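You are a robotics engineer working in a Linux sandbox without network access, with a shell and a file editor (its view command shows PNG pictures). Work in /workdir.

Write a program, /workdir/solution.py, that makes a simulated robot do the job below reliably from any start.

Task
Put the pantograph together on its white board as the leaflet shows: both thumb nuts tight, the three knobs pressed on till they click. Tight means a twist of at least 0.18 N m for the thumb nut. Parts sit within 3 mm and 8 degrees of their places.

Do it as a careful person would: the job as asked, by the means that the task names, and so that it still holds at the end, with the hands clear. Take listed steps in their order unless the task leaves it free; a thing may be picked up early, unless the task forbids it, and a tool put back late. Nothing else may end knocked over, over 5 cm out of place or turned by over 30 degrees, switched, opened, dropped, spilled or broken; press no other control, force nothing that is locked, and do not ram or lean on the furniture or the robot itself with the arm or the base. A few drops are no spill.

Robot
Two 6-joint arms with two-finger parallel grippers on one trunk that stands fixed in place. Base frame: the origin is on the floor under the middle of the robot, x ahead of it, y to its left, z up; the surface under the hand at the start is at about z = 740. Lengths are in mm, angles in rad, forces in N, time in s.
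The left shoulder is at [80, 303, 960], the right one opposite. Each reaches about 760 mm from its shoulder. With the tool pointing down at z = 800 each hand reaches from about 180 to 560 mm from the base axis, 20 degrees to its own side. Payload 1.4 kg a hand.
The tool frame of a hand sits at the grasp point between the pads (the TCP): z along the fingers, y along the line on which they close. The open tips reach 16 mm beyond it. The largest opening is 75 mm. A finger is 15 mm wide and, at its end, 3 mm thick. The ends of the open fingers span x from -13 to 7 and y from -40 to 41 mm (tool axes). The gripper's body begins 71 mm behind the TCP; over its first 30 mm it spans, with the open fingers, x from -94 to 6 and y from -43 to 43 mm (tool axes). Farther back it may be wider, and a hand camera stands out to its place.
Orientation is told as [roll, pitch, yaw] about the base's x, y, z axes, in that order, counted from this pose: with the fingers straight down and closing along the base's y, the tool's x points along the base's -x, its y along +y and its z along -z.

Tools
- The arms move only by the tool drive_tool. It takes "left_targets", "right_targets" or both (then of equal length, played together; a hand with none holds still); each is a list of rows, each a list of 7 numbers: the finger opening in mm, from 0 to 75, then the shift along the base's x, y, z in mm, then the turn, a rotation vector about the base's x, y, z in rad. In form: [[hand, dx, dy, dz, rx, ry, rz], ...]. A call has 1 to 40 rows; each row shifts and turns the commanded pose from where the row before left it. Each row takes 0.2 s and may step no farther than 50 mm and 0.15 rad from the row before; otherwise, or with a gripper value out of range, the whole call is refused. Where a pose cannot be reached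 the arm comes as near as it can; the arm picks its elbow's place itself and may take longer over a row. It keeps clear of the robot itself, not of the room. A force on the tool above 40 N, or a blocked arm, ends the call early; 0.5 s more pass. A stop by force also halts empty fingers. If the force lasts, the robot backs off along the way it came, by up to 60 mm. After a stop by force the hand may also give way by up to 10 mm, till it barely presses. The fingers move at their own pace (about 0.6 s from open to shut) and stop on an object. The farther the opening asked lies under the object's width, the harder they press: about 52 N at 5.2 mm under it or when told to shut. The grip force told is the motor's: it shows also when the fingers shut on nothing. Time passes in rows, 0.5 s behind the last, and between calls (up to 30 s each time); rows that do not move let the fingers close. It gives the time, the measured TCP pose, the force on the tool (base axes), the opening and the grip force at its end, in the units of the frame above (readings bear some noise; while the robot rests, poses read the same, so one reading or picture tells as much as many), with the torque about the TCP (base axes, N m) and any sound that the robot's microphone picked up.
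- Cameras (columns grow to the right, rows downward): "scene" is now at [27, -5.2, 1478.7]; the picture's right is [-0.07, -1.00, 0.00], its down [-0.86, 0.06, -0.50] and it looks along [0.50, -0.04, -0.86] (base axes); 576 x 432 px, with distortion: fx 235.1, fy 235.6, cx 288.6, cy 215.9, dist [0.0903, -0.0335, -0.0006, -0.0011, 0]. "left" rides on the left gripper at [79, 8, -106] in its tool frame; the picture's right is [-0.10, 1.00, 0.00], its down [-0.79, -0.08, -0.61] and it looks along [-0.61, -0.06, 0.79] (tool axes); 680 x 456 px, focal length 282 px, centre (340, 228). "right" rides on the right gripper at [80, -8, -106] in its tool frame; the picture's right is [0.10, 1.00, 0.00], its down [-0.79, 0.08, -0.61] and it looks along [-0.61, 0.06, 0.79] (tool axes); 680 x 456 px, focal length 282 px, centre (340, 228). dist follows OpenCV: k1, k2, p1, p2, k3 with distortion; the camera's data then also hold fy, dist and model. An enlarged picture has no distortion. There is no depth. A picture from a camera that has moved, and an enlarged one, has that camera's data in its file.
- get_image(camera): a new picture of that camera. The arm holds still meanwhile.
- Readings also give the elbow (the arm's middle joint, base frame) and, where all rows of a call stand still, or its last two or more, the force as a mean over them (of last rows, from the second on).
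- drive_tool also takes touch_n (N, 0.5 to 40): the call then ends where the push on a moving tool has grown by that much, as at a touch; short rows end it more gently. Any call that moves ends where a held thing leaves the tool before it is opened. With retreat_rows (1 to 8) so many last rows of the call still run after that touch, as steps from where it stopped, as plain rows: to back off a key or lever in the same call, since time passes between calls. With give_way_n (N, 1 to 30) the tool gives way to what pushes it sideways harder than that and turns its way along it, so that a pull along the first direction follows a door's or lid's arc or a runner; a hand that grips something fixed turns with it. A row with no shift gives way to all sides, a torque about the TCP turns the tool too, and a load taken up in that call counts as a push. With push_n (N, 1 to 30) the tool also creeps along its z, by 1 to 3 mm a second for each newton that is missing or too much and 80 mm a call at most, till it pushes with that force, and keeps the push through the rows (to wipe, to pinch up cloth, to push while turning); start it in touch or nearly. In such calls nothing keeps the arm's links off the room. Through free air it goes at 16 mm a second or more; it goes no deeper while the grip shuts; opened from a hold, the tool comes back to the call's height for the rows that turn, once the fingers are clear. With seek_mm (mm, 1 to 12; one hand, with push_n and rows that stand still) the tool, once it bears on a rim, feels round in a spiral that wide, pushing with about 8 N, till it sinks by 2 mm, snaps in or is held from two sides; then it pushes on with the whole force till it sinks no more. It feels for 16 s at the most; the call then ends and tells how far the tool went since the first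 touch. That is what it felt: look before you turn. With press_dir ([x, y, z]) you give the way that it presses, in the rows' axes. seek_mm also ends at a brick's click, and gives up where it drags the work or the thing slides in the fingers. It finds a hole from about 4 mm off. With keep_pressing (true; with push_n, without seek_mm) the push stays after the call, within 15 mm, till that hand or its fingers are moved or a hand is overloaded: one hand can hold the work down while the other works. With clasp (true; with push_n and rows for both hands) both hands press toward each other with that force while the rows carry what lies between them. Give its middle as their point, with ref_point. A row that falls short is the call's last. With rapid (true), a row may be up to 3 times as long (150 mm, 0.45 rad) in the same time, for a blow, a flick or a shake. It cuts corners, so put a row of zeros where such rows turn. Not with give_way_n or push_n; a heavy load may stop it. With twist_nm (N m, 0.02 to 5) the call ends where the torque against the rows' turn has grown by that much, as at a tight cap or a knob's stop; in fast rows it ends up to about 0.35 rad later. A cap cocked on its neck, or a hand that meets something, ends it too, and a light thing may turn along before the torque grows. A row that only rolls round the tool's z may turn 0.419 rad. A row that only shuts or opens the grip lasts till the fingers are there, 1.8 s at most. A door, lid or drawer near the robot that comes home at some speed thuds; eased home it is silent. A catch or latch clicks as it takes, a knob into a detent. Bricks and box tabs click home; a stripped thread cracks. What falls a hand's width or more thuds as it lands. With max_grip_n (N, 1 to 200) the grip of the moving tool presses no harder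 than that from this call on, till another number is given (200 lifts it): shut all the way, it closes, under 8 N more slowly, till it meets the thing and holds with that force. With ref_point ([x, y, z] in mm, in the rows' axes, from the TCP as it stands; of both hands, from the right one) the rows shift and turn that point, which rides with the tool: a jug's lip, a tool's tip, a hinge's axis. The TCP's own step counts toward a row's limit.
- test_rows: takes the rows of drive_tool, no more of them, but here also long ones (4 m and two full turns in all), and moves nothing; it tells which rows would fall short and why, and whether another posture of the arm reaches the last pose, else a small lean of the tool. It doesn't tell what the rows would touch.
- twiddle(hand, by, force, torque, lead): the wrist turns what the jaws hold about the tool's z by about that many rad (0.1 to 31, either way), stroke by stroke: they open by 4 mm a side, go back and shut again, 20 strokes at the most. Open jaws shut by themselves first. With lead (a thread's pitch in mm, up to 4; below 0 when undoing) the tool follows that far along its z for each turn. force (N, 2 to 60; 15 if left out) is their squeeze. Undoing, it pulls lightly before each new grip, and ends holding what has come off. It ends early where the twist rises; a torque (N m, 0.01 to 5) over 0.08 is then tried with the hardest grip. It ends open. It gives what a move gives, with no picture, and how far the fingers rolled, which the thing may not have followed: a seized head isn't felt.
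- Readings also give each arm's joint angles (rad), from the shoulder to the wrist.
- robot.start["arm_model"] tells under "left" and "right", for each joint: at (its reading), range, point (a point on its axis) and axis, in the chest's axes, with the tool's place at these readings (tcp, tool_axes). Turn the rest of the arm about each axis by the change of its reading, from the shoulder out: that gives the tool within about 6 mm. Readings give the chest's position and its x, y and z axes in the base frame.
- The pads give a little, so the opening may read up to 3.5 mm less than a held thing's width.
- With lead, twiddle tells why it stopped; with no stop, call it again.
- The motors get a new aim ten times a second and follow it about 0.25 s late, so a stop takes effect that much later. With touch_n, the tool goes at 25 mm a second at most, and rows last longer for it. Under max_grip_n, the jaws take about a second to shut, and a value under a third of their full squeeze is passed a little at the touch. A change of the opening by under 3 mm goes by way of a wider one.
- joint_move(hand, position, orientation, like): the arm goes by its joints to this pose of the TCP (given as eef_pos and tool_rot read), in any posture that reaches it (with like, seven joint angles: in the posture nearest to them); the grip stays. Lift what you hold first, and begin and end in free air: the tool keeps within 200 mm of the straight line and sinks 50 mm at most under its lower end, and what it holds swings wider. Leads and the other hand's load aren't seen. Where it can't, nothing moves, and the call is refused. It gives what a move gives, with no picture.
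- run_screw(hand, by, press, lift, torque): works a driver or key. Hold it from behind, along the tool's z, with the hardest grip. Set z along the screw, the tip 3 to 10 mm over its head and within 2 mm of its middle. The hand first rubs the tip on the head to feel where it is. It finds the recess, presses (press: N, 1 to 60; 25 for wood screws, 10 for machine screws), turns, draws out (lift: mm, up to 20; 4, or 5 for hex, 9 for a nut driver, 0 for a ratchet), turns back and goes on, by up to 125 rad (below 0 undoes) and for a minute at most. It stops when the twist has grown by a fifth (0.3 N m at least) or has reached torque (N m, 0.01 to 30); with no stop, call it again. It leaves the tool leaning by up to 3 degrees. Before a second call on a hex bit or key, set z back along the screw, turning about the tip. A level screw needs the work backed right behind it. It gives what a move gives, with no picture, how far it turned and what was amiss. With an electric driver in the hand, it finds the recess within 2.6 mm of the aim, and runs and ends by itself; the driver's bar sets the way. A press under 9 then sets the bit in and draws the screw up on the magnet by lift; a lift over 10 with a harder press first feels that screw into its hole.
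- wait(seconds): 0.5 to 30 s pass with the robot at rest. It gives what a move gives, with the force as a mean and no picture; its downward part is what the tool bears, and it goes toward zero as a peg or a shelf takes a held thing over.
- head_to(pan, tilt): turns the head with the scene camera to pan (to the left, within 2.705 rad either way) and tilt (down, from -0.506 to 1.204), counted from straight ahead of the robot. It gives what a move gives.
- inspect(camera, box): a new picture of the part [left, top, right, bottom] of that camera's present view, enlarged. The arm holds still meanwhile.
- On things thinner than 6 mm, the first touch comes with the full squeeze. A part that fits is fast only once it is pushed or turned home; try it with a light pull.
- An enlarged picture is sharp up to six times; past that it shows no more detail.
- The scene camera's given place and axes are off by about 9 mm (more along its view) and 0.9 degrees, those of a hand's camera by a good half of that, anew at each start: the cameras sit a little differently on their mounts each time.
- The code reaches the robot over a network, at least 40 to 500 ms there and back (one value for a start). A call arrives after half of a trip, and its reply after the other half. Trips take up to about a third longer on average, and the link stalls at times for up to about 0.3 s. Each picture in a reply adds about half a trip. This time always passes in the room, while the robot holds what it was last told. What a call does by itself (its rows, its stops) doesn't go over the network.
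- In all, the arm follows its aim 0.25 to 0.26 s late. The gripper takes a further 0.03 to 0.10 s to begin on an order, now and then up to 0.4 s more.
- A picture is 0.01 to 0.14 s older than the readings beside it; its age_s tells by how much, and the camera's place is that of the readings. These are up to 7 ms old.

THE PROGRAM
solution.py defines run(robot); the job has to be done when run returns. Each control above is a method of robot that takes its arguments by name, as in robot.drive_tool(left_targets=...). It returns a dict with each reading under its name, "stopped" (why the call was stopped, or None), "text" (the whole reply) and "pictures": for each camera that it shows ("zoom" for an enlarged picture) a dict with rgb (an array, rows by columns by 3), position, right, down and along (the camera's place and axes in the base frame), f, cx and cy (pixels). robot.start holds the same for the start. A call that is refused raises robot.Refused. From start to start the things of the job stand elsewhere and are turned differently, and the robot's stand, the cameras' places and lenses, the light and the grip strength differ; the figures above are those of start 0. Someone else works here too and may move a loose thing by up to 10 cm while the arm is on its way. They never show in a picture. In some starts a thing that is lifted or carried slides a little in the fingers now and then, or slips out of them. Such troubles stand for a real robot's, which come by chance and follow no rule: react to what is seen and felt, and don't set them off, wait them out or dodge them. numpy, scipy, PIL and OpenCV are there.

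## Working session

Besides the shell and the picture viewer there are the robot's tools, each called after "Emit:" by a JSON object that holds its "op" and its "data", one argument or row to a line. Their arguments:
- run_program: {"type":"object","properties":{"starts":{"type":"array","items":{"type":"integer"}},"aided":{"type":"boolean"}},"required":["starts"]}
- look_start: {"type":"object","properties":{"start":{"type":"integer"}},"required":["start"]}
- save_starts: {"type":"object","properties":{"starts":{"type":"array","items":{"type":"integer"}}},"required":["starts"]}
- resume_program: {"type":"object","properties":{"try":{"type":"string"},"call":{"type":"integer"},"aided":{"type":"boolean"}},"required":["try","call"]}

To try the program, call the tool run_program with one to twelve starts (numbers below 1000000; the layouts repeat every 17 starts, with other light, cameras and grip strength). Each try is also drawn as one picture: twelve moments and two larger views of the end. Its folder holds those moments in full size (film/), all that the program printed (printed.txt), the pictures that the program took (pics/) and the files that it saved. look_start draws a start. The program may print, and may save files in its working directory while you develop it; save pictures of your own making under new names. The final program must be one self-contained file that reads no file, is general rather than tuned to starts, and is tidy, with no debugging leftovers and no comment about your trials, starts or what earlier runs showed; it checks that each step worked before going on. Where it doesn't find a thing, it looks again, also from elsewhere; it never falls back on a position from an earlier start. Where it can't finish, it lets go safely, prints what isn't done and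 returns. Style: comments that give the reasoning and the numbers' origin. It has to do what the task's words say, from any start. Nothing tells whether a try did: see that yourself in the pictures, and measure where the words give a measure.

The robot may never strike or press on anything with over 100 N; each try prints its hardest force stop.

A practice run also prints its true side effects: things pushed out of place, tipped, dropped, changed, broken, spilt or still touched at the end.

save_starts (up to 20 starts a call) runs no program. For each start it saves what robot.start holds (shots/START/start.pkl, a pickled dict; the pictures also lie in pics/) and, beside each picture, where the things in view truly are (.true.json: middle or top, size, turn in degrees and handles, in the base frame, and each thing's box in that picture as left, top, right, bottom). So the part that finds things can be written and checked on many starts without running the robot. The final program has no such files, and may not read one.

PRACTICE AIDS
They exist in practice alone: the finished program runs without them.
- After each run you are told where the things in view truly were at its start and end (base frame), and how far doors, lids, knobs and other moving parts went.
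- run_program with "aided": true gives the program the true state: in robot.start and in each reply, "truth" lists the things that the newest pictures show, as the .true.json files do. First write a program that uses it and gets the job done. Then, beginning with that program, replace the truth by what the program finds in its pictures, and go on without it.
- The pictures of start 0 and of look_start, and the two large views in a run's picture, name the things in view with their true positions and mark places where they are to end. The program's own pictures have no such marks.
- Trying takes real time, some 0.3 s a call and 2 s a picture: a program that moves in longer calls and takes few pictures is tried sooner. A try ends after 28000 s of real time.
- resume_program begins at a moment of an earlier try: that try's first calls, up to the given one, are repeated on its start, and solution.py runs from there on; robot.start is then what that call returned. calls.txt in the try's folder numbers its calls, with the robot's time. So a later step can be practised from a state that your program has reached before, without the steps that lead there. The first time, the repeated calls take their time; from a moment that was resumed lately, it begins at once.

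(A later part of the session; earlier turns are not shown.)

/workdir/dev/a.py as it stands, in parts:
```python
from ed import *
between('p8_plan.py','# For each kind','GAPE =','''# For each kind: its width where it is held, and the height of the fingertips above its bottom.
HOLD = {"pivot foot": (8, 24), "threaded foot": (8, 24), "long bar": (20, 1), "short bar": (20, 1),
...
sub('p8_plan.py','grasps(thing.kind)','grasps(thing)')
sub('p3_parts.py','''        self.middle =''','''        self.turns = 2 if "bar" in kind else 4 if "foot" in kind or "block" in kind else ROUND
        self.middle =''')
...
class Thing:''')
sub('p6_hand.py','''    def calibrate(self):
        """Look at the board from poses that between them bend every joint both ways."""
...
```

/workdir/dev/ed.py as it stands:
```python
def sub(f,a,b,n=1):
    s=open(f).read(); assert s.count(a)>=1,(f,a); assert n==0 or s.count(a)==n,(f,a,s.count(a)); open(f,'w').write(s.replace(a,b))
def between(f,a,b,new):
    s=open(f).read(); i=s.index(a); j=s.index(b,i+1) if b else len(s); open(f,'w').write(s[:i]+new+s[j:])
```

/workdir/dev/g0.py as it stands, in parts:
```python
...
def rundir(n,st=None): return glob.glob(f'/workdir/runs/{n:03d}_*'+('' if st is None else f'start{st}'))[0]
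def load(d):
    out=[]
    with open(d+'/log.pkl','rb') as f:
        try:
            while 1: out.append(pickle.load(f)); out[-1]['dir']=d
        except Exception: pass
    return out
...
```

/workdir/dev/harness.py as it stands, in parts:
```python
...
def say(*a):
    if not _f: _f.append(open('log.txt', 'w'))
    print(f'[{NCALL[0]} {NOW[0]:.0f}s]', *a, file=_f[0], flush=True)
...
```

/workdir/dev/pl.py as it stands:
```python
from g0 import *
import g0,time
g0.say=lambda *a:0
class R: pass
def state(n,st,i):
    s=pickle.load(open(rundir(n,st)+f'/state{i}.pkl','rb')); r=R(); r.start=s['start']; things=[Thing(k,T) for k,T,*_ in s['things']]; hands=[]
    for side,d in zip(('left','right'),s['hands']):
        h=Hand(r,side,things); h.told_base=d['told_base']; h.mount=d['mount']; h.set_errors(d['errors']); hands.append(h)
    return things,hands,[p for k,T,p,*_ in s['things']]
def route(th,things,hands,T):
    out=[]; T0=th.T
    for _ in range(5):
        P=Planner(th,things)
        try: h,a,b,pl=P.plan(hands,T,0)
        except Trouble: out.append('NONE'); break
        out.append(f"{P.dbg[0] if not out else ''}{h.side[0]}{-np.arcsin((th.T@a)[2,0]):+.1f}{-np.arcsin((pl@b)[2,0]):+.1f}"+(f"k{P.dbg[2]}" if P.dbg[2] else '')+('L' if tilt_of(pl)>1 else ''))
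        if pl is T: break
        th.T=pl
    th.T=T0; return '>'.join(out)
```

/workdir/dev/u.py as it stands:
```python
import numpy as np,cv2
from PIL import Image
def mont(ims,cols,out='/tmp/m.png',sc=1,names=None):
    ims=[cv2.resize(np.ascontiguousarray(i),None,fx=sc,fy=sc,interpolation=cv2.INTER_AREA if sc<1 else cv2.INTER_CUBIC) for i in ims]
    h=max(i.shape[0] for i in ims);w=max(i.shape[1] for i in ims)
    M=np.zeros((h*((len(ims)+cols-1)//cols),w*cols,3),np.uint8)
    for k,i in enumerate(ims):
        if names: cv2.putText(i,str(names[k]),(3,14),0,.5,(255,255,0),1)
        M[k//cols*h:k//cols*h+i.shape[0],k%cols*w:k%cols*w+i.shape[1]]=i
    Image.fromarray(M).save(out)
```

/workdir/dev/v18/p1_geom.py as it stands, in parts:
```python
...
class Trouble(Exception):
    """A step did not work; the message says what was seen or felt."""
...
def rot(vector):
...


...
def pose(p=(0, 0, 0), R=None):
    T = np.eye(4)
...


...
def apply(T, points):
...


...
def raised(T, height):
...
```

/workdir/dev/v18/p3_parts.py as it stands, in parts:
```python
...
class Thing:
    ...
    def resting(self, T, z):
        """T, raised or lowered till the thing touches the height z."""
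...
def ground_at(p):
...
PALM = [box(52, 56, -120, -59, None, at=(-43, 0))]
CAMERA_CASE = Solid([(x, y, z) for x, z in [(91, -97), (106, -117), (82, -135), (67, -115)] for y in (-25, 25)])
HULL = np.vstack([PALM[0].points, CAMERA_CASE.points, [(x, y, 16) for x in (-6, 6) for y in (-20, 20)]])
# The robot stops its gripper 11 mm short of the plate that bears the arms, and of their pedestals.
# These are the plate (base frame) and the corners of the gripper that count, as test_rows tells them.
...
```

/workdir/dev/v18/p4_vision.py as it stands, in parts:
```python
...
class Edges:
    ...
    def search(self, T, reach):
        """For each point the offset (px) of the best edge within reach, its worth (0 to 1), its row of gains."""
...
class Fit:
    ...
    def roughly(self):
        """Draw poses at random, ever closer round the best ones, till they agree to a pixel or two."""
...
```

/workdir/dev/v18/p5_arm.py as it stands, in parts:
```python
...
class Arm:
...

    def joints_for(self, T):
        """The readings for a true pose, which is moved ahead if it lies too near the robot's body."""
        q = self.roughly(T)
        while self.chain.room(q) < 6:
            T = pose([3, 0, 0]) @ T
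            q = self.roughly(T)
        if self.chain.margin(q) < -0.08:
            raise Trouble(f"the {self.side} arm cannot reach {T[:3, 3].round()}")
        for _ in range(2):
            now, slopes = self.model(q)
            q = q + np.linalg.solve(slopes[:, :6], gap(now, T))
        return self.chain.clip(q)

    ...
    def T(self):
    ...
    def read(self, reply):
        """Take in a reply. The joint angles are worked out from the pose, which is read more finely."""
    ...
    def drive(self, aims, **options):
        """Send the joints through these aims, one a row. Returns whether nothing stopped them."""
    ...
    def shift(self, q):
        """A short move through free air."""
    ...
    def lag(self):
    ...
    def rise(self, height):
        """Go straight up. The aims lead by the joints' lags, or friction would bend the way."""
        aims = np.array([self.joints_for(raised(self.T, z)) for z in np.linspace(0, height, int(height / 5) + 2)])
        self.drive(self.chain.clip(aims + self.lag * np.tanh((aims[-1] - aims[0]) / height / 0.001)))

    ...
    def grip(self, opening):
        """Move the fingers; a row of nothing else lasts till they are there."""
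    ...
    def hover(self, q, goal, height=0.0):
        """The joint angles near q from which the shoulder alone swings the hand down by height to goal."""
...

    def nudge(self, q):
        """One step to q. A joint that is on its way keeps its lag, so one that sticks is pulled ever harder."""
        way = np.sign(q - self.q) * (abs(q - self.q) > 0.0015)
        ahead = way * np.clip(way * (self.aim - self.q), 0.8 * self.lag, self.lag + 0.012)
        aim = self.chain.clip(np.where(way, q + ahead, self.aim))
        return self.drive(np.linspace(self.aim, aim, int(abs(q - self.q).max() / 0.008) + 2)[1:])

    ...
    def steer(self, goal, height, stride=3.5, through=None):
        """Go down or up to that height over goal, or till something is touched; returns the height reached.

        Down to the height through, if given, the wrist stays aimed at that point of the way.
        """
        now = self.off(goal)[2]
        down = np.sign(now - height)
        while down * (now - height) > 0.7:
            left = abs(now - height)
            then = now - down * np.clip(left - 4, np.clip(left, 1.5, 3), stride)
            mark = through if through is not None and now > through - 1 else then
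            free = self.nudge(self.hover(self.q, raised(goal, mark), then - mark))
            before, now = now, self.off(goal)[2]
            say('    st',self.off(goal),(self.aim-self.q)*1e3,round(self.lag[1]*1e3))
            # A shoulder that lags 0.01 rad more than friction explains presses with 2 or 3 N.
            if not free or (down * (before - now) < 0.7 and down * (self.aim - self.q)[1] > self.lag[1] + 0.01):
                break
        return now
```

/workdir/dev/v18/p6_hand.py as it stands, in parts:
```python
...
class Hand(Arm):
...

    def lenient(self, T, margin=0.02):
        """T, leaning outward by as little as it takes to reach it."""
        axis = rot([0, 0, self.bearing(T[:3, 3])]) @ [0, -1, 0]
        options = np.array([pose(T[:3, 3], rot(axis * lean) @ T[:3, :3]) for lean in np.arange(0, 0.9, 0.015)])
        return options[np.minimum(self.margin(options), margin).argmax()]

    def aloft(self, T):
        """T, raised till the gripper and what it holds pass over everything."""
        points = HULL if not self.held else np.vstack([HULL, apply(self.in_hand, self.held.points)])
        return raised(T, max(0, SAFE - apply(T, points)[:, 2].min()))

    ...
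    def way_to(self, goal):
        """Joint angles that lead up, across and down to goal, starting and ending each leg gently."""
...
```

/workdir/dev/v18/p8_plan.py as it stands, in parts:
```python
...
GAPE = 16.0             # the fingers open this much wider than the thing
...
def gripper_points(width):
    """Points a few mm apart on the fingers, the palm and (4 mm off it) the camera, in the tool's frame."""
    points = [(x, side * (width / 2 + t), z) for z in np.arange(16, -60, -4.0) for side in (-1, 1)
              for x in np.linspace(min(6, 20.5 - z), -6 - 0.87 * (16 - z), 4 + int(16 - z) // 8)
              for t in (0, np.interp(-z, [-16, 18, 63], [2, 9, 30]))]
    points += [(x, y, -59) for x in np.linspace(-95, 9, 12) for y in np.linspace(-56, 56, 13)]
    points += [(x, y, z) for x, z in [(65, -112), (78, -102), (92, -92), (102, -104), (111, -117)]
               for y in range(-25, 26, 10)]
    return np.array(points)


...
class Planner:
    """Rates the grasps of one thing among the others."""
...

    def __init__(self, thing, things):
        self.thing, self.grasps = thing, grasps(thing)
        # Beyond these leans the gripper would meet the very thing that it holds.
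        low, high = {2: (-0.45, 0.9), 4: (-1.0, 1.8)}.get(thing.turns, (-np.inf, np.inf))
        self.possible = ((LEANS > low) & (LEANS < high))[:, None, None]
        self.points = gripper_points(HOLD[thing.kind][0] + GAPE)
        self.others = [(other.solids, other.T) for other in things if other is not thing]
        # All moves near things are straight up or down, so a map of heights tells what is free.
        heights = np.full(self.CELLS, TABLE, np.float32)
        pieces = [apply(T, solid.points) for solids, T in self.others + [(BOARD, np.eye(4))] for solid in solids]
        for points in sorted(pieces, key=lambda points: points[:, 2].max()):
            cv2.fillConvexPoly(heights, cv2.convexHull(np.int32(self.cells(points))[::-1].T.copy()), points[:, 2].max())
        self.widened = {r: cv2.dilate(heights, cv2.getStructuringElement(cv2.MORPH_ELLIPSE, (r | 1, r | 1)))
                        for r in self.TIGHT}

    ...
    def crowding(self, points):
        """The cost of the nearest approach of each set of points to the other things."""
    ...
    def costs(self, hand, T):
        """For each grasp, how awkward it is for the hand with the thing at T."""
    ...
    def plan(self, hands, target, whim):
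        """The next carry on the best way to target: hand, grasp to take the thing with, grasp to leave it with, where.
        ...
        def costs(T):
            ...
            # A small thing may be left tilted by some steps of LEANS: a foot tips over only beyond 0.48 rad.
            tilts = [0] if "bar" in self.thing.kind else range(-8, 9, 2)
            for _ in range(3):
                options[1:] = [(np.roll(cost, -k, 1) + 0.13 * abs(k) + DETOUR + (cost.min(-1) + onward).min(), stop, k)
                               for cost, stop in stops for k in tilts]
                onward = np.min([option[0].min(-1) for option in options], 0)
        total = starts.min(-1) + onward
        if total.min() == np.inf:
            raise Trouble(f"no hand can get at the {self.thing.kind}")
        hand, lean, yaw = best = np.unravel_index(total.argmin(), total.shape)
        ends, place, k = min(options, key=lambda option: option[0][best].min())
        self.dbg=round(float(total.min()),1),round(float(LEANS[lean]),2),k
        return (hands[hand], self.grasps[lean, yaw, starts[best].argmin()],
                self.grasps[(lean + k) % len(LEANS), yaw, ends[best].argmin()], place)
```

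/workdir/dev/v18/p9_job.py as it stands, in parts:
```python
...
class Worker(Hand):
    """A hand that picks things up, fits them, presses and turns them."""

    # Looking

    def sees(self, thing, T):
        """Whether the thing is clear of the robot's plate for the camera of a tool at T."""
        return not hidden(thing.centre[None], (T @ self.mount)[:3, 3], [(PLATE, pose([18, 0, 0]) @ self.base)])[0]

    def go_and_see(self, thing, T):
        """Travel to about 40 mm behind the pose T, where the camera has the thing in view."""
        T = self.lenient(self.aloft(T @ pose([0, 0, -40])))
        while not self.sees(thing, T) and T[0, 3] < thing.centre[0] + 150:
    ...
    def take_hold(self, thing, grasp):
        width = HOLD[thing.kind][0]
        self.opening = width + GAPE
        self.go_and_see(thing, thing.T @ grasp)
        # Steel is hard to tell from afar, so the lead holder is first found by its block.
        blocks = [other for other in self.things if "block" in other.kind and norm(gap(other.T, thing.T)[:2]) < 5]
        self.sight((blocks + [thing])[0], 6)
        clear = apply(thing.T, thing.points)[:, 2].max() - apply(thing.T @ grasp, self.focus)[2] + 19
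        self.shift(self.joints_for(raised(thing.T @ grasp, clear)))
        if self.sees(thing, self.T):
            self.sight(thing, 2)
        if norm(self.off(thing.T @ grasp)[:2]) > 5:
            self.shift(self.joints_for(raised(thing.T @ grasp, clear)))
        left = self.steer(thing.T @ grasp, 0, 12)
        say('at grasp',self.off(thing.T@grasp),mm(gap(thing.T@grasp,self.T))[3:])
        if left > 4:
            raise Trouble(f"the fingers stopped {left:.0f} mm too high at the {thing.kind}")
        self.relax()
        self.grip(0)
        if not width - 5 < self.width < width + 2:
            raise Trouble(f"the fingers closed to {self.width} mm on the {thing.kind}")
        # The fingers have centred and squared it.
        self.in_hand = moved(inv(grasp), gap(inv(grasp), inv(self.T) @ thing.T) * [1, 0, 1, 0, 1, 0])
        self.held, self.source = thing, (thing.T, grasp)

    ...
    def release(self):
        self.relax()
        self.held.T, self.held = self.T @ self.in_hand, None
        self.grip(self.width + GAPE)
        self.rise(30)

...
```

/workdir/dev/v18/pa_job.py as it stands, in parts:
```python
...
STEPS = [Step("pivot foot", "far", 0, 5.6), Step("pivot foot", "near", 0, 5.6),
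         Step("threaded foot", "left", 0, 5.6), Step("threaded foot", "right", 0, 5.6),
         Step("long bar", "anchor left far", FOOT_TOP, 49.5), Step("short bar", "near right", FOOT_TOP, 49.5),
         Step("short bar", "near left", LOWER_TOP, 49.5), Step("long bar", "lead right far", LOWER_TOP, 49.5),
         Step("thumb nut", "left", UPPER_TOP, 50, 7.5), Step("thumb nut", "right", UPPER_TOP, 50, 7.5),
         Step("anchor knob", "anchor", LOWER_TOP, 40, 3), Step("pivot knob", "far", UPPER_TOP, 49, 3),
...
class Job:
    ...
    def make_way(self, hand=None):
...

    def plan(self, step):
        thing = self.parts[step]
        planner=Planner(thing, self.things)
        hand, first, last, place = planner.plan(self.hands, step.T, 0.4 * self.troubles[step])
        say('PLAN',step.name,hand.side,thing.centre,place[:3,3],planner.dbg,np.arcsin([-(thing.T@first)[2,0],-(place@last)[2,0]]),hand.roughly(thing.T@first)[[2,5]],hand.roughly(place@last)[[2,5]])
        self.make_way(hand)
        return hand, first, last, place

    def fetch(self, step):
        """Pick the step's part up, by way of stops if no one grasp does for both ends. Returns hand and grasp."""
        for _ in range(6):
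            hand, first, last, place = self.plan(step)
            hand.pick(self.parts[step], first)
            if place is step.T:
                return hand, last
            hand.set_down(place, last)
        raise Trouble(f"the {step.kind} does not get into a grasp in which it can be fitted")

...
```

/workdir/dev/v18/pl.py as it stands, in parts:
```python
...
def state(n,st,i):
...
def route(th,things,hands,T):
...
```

```bash
cd /workdir/dev; ls ../runs/018_start9/film | head -20; python3 - <<'E'
from g0 import *
d=rundir(18,9); L=load(d)
for e in L:
    if e['what']=='call' and 67<=e['n']<=71: print(e['n'],e['r']['right_wrist_force'],e['r']['right_moment'],e['r']['right_tool_rot'],e['r']['right_eef_pos'])
f=sorted(glob.glob(d+'/film/*'))
ims=[np.array(Image.open(x).convert('RGB')) for x in (f[1],f[2])]; print(ims[0].shape)
mont(ims,2,sc=640/ims[0].shape[1])
E
```

```text
00_0s.png
01_62s.png
02_108s.png
03_189s.png
04_290s.png
05_444s.png
06_614s.png
07_842s.png
08_1050s.png
09_1299s.png
10_1523s.png
11_1871s.png
67 [0.2, 0.4, 1.3] [0.0, 0.02, 0.02] [0.012, 0.505, 0.157] [203.4, -240.3, 809.8]
68 [0.2, -0.1, 1.3] [0.0, 0.06, -0.01] [0.003, 0.518, 0.148] [201.6, -240.9, 797.2]
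69 [-0.5, 0.7, 5.6] [-0.05, -0.61, -0.02] [0.002, 0.524, 0.152] [201.9, -241.4, 791.0]
70 [-1.1, 0.7, 7.3] [-0.01, -0.69, 0.04] [0.002, 0.524, 0.152] [201.7, -241.3, 790.9]
71 [1.2, 1.0, 2.9] [-0.03, -0.3, 0.06] [0.002, 0.525, 0.153] [201.5, -241.1, 791.5]
(400, 640, 3)
```

View /tmp/m.png

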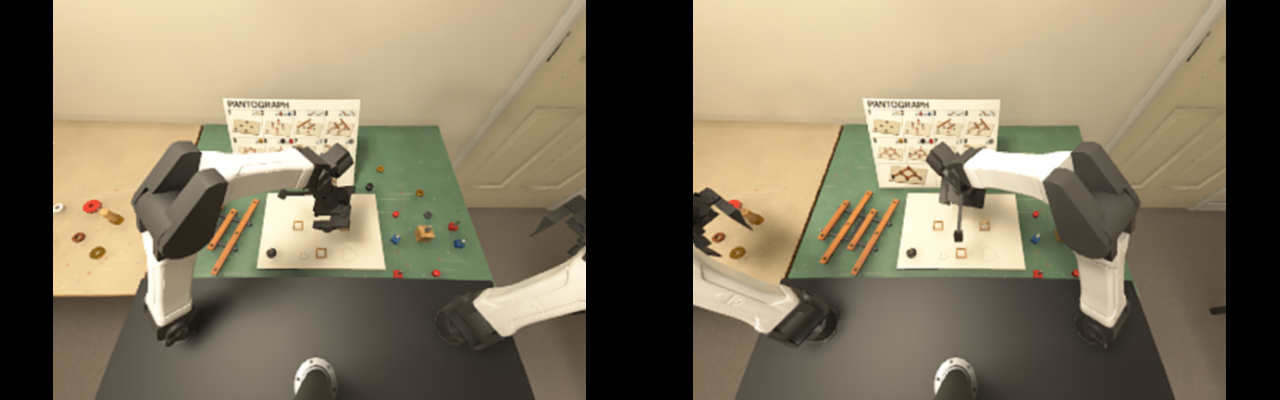

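```bash
cd /workdir/dev; python3 - <<'E'
from ed import *
f='p5_arm.py'
sub(f,'''        down = np.sign(now - height)
        while down * (now - height) > 0.7:
''','''        down, stalls = np.sign(now - height), 0
        while down * (now - height) > 0.7 and stalls < 3:
''')
between(f,'            # A shoulder that lags 0.01','        return now','''            stalls = stalls + 1 if down * (before - now) < 0.4 else 0
            # A shoulder that lags 0.01 rad more than friction explains presses with 2 or 3 N.
            if not free or (stalls and down * (self.aim - self.q)[1] > self.lag[1] + 0.01):
                break
''')
s=open('p6_hand.py').read(); i=s.index('    def lenient'); j=s.index('    def aloft'); len_=s[i:j]; sub('p6_hand.py',len_,'')
sub(f,'    def joints_for',len_+'    def joints_for')
sub(f,'''        aims = np.array([self.joints_for(raised(self.T, z)) for z in np.linspace(0, height, int(height / 5) + 2)])
''','''        aims = np.array([self.joints_for(self.lenient(raised(self.T, z), 0))
                         for z in np.linspace(0, height, int(height / 5) + 2)])
''')
sub('p8_plan.py','''    points += [(x, y, -59) for x in np.linspace(-95, 9, 12) for y in np.linspace(-56, 56, 13)]
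''','''    points += [(x, y, -48 if x < -60 else -59) for x in np.linspace(-96, 9, 14) for y in np.linspace(-56, 56, 15)]
''')
sub('p3_parts.py','''HULL = np.vstack([PALM[0].points, CAMERA_CASE.points, [(x, y, 16) for x in (-6, 6) for y in (-20, 20)]])''','''HULL = np.vstack([PALM[0].points, CAMERA_CASE.points,
                  [(x, y, z) for x, z in [(6, 16), (-6, 16), (-96, -48)] for y in (-25, 25)]])''')
f='p9_job.py'
sub(f,'''        self.shift(self.joints_for(raised(thing.T @ grasp, clear)))
        if self.sees''','''        self.shift(self.above(thing.T @ grasp, clear))
        if self.sees''')
sub(f,'self.shift(self.joints_for(raised(thing.T @ grasp, clear)))','self.shift(self.above(thing.T @ grasp, clear))')
sub('p5_arm.py','''    def nudge(''','''    def above(self, goal, height):
        """The joint angles straight above goal, with the elbow as it will be there."""
        return self.hover(self.joints_for(goal), raised(goal, height))

    def nudge(''')
E
cat > ls.py <<'E'
"""summary of a run's logs"""
import sys,glob,re,numpy as np
for d in sorted(glob.glob(f'/workdir/runs/{int(sys.argv[1]):03d}_*'),key=lambda d:int(re.search(r'start(\d+)',d)[1])):
    L=[re.sub(' +',' ',l.strip()) for l in open(d+'/log.txt')]; st=-1; pk={}; ms={}; ev=[]; low=[]
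    for l in L:
        n=l.split()[0][1:] if l else ''
        if 'STATE' in l: st=int(l.split()[-1])
        if ' sits ' in l: pk[st]=pk.get(st,0)+1
        if ' aside ' in l: ms[st]=ms.get(st,0)+1
        if re.search('TROUBLE|STOP|SHORT|forget|NOT IN|Error|examine|DROP',l) or ('SOUND' in l and 'snap' not in l): ev.append(f'{n}/s{st} '+l.split('] ',1)[-1][:95])
        m=re.search(r'(sight|check|confirm) (\w+ \w+) ([\d.]+)',l)
        if m and float(m[3])<.62: low.append(f'{n}{m[1][:2]}:{m[2].split()[0][:4]}{m[2].split()[1][0]}{m[3][1:]}')
        m=re.search(r'measure \[(.*?)\]',l)
        if m and max(eval('['+m[1]+']'))<.6: low.append(f'{n}me:s{st}{str(max(eval("["+m[1]+"]")))[1:]}')
    print(d.split('_')[-1],L[-1].split('.')[0],'sits',{k:v for k,v in pk.items() if v>1},'looks',''.join(str(min(v,9)) for v in ms.values()),*low[:6])
    for e in ev[:int(sys.argv[2]) if len(sys.argv)>2 else 8]: print('     ',e)
E
cat > lg <<'E'
#!/bin/bash
awk -v a=$3 -v b=$4 '{n=substr($1,2)+0} n>=a && n<=b' /workdir/runs/0$1_*start$2/log.txt | sed 's/  */ /g; s/ [0-9]*s\]/]/' | grep -v "${5:-XXX}" | cut -c1-200
E
chmod +x lg; python3 ls.py 18; grep -h STATE ../runs/018_start2/log.txt | tr '\n' ' '; n=$(grep 'STATE 8' ../runs/018_start2/log.txt | cut -c2-4); ./lg 18 2 $((n+40)) $((n+75)); grep -h 'check.*knob\|sits' ../runs/018_start2/log.txt | tail -12 | sed 's/  */ /g'
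```

```text
start2 [996 1844s] real 2673 sits {} looks 221111122133222
      400/s7 TROUBLE the left arm cannot reach [-10. -93. 78.]
      550/s8 STOP stopped in row 26 (left hand): the torque grew by the amount asked; the commanded pose is 
      728/s9 STOP stopped in row 26 (right hand): the torque grew by the amount asked; the commanded pose is
      741/s9 STOP stopped in row 3 (right hand): the torque grew by the amount asked; the commanded pose is 
start9 [1335 1870s] real 2954 sits {6: 2, 8: 2} looks 222312131135221 83ch:pivof.36 86ch:pivof.31
      70/s0 TROUBLE the fingers stopped 9 mm too high at the pivot foot
      86/s0 NOT IN PLACE pivot foot (far)
      89/s0 examine pivot foot 0.89 462 [-147.8 -229.5 -4.4] 0.01
      838/s8 STOP stopped in row 5 (right hand): the torque grew by the amount asked; the commanded pose is 
      898/s8 STOP stopped in row 13 (right hand): the torque grew by the amount asked; the commanded pose is
      1059/s9 STOP stopped in row 25 (right hand): the torque grew by the amount asked; the commanded pose is
      1070/s9 STOP stopped in row 3 (right hand): the torque grew by the amount asked; the commanded pose is 
[56 148s] STATE 0 [99 218s] STATE 1 [143 288s] STATE 2 [188 364s] STATE 3 [232 436s] STATE 4 [277 506s] STATE 5 [324 582s] STATE 6 [370 655s] STATE 7 [412 739s] STATE 7 [419 745s] STATE 8 [568 1069s] STATE 9 [763 1448s] STATE 10 [814 1544s] STATE 11 [866 1629s] STATE 12 [907 1699s] STATE 13 [958 1779s] STATE 14 [462] check thumb nut 0.86 466 [ 0. -0.3 0.5 -24.4 3.7 0. ]
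[463] st [ 1.4 -0.1 11.9] [ 1.1 14. -1.8 0.6 -7.5 -5.6] 18
[464] st [ 1.7 -0.8 4.2] [ 0.4 15.9 -3.7 5.5 -9.3 -3.4] 18
[465] st [ 0.3 -0.6 0.4] [-0.6 12.4 -1. 4.9 -9.1 -0.2] 18
[467] stroke [ 0.5 -0.5 0.4] [ 0.3 1.2 -1.6] [ 1. -2. 3.] [-2.6 0.5 0.6] 25.9
[472] check thumb nut 0.85 468 [ -0.7 -0.6 -0. -19.6 8.3 0. ]
[472] nut z [-0.7 -1.4 7.9]
[473] st [-0.3 0.7 3.5] [-0.7 14. -7.8 11.1 3.9 7.5] 18
[474] st [ 1.4 -0.8 -1.1] [-1.3 7.2 -2.6 -0.4 -4.9 -3.2] 18
[476] stroke [ 1.4 -0.9 -1.1] [-1.4 0.4 -2.7] [-8. 1. 7.] [-1.1 0.4 0.6] 25.3
[480] st [ 0.6 -1.7 5.5] [-5. 16.7 -1.9 11.7 9.1 10.4] 18
[481] st [-0.4 0.4 1.4] [-4.7 11.7 2.3 5.2 9. 2. ] 18
[482] st [-0.2 0.7 -2.1] [-6. 11.5 -1.6 0.1 3.9 -9.9] 18
[484] stroke [-0.2 0.5 -2.1] [ 0. -1.6 -2.7] [-1. 1. 6.] [ 0.2 -0.8 1.3] 25.6
[488] st [ 3.8 -1.2 4.8] [-3.1 11.9 -3. 1.1 6.8 8.3] 18
[489] st [0.1 0. 0.8] [-3. 8.3 2.9 -0.8 -3.9 -6.3] 18
[490] st [-0.2 -0.4 -1.3] [-4.8 12.7 2.4 -3. -5.5 -8.1] 18
[492] stroke [-0.2 -0.5 -1.4] [-1. -0.7 -2.5] [-9. -4. 6.] [-3.1 1.7 2.2] 25.9
[358 643s] sits (0, 0) [ 0.6 -0.2 -0.8] [16.8 22. -2.9]
[398 711s] sits (0, 0) [-0.2 0.5 -1. ] [ 9.6 15.7 3.4]
[453 807s] sits (0, 0) [ 0.8 -0.1 7.1] [-7.8 2.4 -0.3]
[598 1125s] sits (0, 0) [ 0.1 -0.5 7.1] [-14.8 1.1 -1.2]
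[801 1529s] sits (0, 0) [0.9 0. 0.8] [ 1. 2.3 -1.4]
[807 1536s] check anchor knob 0.89 322 [ 0.6 1.4 -2.1 18.9 -4.7 0. ]
[851 1612s] sits (0, 0) [ 0.4 1.3 -0.5] [2.7 4.6 0.1]
[859 1622s] check pivot knob 0.94 289 [ 0.5 0.6 -2.2 10.5 -1.7 0. ]
[894 1685s] sits (0, 0) [0.6 0.8 0.4] [-7.5 -2.1 2.2]
[900 1692s] check pivot knob 0.77 226 [ 1.7 2.4 -4.3 6.4 2.6 0. ]
[946 1767s] sits (0, 0) [-0.8 0. -1.1] [-22.2 41.3 1.2]
[984 1832s] sits (0, 0) [ 0.1 1. -1.1] [-10.9 16.3 1.4]
```

```bash
cd /workdir/dev; cat > t.py <<'E'
from pl import *
for st in map(int,sys.argv[1:]):
    rng=np.random.default_rng(st)
    for i,tilt in [(1,1.57),(1,1.85),(3,1.85),(9,1.57),(9,np.pi),(12,1.57),(12,np.pi),(13,1.57)]:
        things,hands,pl=state(17,st,i); s=STEPS[i]; th=[t for t,p in zip(things,pl) if t.kind==s.kind and not p][0]; o=[]; t=time.time()
        for k in range(4):
            P=Planner(th,things)
            while 1:
                p=np.r_[rng.uniform(-130,110),rng.uniform(-330,100),0]; th.T=th.resting(pose(p,rot([0,0,rng.uniform(0,6.3)])@rot([0,tilt,0])),ground_at(p))
                if P.crowding(apply(th.T,th.points))<np.inf: break
            o.append(route(th,things,hands,s.T).replace('0.','.'))
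            if 'NONE' in o[-1]: o[-1]+=str(p[:2].round())+('x' if all(P.costs(h,th.T).min()==np.inf for h in hands) else '')
        print(st,s.kind.split()[1],round(tilt,1),f'{time.time()-t:.0f}s',*o)
E
(python3 t.py 5 > /tmp/o1 2>&1 & python3 t.py 12 > /tmp/o2 2>&1; wait); cat /tmp/o1 /tmp/o2 | cut -c1-250
```

```text
5 foot 1.6 10s 2.2r+.8-.7>r+.2+.2 2.4l+.9-.6k2>r+.2+.2 2.8r-.3+1.0k-6>r+.2+.2 2.2r+.8-.7>r+.2+.2
5 foot 1.9 12s 3.2r+.9-.7k6>r+.2+.2 3.7l-.1+.2L>l-.6+1.0>l+.2+.2 NONE[85. 45.]x 2.9r+.9-.7k6>r+.2+.2
5 foot 1.9 11s NONE[  63. -194.]x 3.3r-.6+1.0k-6>r+.2+.2 3.2r-.6+1.0k-6>r+.2+.2 4.0l-.1+.2L>r+.8-.7>r+.2+.2
5 nut 1.6 12s 4.2r+.2+.2L>l+1.0-.6>r+.2+.2 4.4r+.3+.3L>l+1.0-.6>r+.2+.2 2.9r+.9-.7>r+.2+.2 3.1r-.7+.6k-6>r+.2+.2
5 nut 3.1 15s 6.2r+.9-.7L>l+.7-.7k4>l+.3+.3 5.9r+.9-.7L>l+.7-.7k4>l+.3+.3 5.9r+.9-.7L>l+.7-.7k4>l+.3+.3 5.9r+.9-.7L>l+.7-.7k4>l+.3+.3
5 knob 1.6 11s 4.1r-.1-.0L>r-.6+1.0>l+.2+.2 2.9l+.7-.7k4>l+.2+.2 2.3r-.5+1.0k-2>l+.2+.2 NONE[ -15. -134.]x
5 knob 3.1 17s 5.9r-.7+.8k-2L>l+.6-.8k4>l+.2+.2 NONE[-34. -75.]x 8.5l+.7-.8k2L>l+.2+.2L>l-.6+1.0>l+.2+.2 5.9r-.6+.8k-6L>l+.6-.8k4>l+.2+.2
5 holder 1.6 6s 5.9r-.1-.1L>r-.8+.8 6.1r+.1+.1L>r-.8+.8 4.0r-.8+.8 5.5r+.9-.7
12 foot 1.6 19s 2.6l-.6+1.0>l+.2+.2 2.4r-.6+.9>r+.2+.2 3.3r-.4+1.0k-4>l+.2+.2 2.9r+.8-.8>r+.2+.2
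12 foot 1.9 21s NONE[-104. -219.]x 3.2r-.6+1.0k-6>r+.2+.2 7.3l-.1+.2L>r+.9-.7>r+.2+.2 NONE[-115.   73.]x
12 foot 1.9 23s 3.7r-.1+.2L>r-.6+.9>r+.2+.2 3.4r-.6+1.0k-6>r+.2+.2 4.4l-.1+.2L>l-.5+1.0k-2>l+.2+.2 3.2r-.6+1.0k-6>r+.2+.2
12 nut 1.6 16s NONE[ 45. -72.]x 4.9r-.7+.6k-8>r+.2+.2 2.9r+.9-.7>r+.2+.2 4.7l-.0-.0L>l+1.0-.6>l+.2+.2
12 nut 3.1 26s 5.3l+.8-.6k4L>l+.9-.7>l+.2+.2 5.6l+1.0-.5k2L>l+.9-.7>l+.2+.2 5.4l+.9-.6k2L>l+.9-.7>l+.2+.2 5.7l+.8-.5k6L>l+.9-.7>l+.2+.2
12 knob 1.6 22s 7.0r-.2-.2L>r-.6+1.0>r+.2+.2 3.8r+.1+.1L>r-.5+1.0k-2>r+.2+.2 2.3r-.5+1.0k-2>r+.2+.2 2.1r-.6+.9>r+.2+.2
12 knob 3.1 29s 8.1l+.6-.6k8L>l+.9-.7>l+.2+.2 7.0r+.8-.8L>r-.2+1.0k-8>r+.2+.2 5.5r-.6+.9k-2L>l-.6+1.0>l+.2+.2 6.1l+.9-.6k2L>l+.9-.7>l+.2+.2
12 holder 1.6 10s 6.1r+.1+.0L>r-.8+.8 5.2r-.6+1.0 6.4r-.2-.2L>r-.8+.8 5.2r-.6+1.0
```

```bash
cd /workdir/dev; python3 - <<'E'
from ed import *
f='p8_plan.py'
sub(f,'def __init__(self, thing, things):','def __init__(self, thing, things, gape=GAPE):')
sub(f,'HOLD[thing.kind][0] + GAPE','HOLD[thing.kind][0] + gape')
sub(f,'''            raise Trouble(f"no hand can get at the {self.thing.kind}")
''','''            return None
''')
f='pa_job.py'
between(f,'    def plan(self, step)','    def fetch','''    def plan(self, step):
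        """The next carry of the step's part. In a tight spot the fingers open only half as wide."""
        thing = self.parts[step]
        for gape in (GAPE, GAPE / 2):
            planner=Planner(thing, self.things, gape)
            if plan := planner.plan(self.hands, step.T, 0.4 * self.troubles[step]):
                hand, first, last, place = plan
                say('PLAN',step.name,hand.side,thing.centre,place[:3,3],gape,planner.dbg,np.arcsin([-(thing.T@first)[2,0],-(place@last)[2,0]]),hand.roughly(thing.T@first)[[2,5]],hand.roughly(place@last)[[2,5]])
                plan[0].gape = gape
                self.make_way(plan[0])
                return plan
        raise Trouble(f"no hand can get at the {step.kind}")

''')
f='p9_job.py'
sub(f,'self.opening = width + GAPE','self.opening = width + self.gape')
sub(f,'self.grip(self.width + GAPE)','self.grip(self.width + self.gape)')
sub(f,'''presses and turns them."""
''','''presses and turns them."""
    gape = GAPE
    source = None       # where the held thing was taken from, and with which grasp
''')
E
cat >> ck.py <<'E'
NDROP=0; DROPSETS=[(0,1,2,3),(4,5,6,7,8,9,8,9),(10,11,12,13,14)]; CUR=[None]
_do=Job.do
def _d(job,step):
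    if NDROP and not CUR[0]:
        rng=np.random.default_rng(int(abs(sum(job.robot.start['left_eef_pos'])+sum(job.robot.start['right_eef_pos']))*10))
        for s in DROPSETS: DROPS[int(rng.choice(s))]=rng.uniform(.3,.85)
        say('drops',DROPS)
    CUR[0]=step; _do(job,step)
Job.do=_d
_tr=Hand.travel
def _t(h,goal):
    if h.held and STEPS.index(CUR[0]) in DROPS:
        way=h.way_to(goal); h.drive(way[:int(len(way)*DROPS.pop(STEPS.index(CUR[0])))+1]); say('DROP',h.held.kind,(h.T@h.in_hand)[:3,3]); h.held=None; h.grip(h.width+20); raise Trouble('test drop')
    _tr(h,goal)
Hand.travel=_t

E
./mk.sh "NDROP=1"
```

```text
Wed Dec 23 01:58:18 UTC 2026
```

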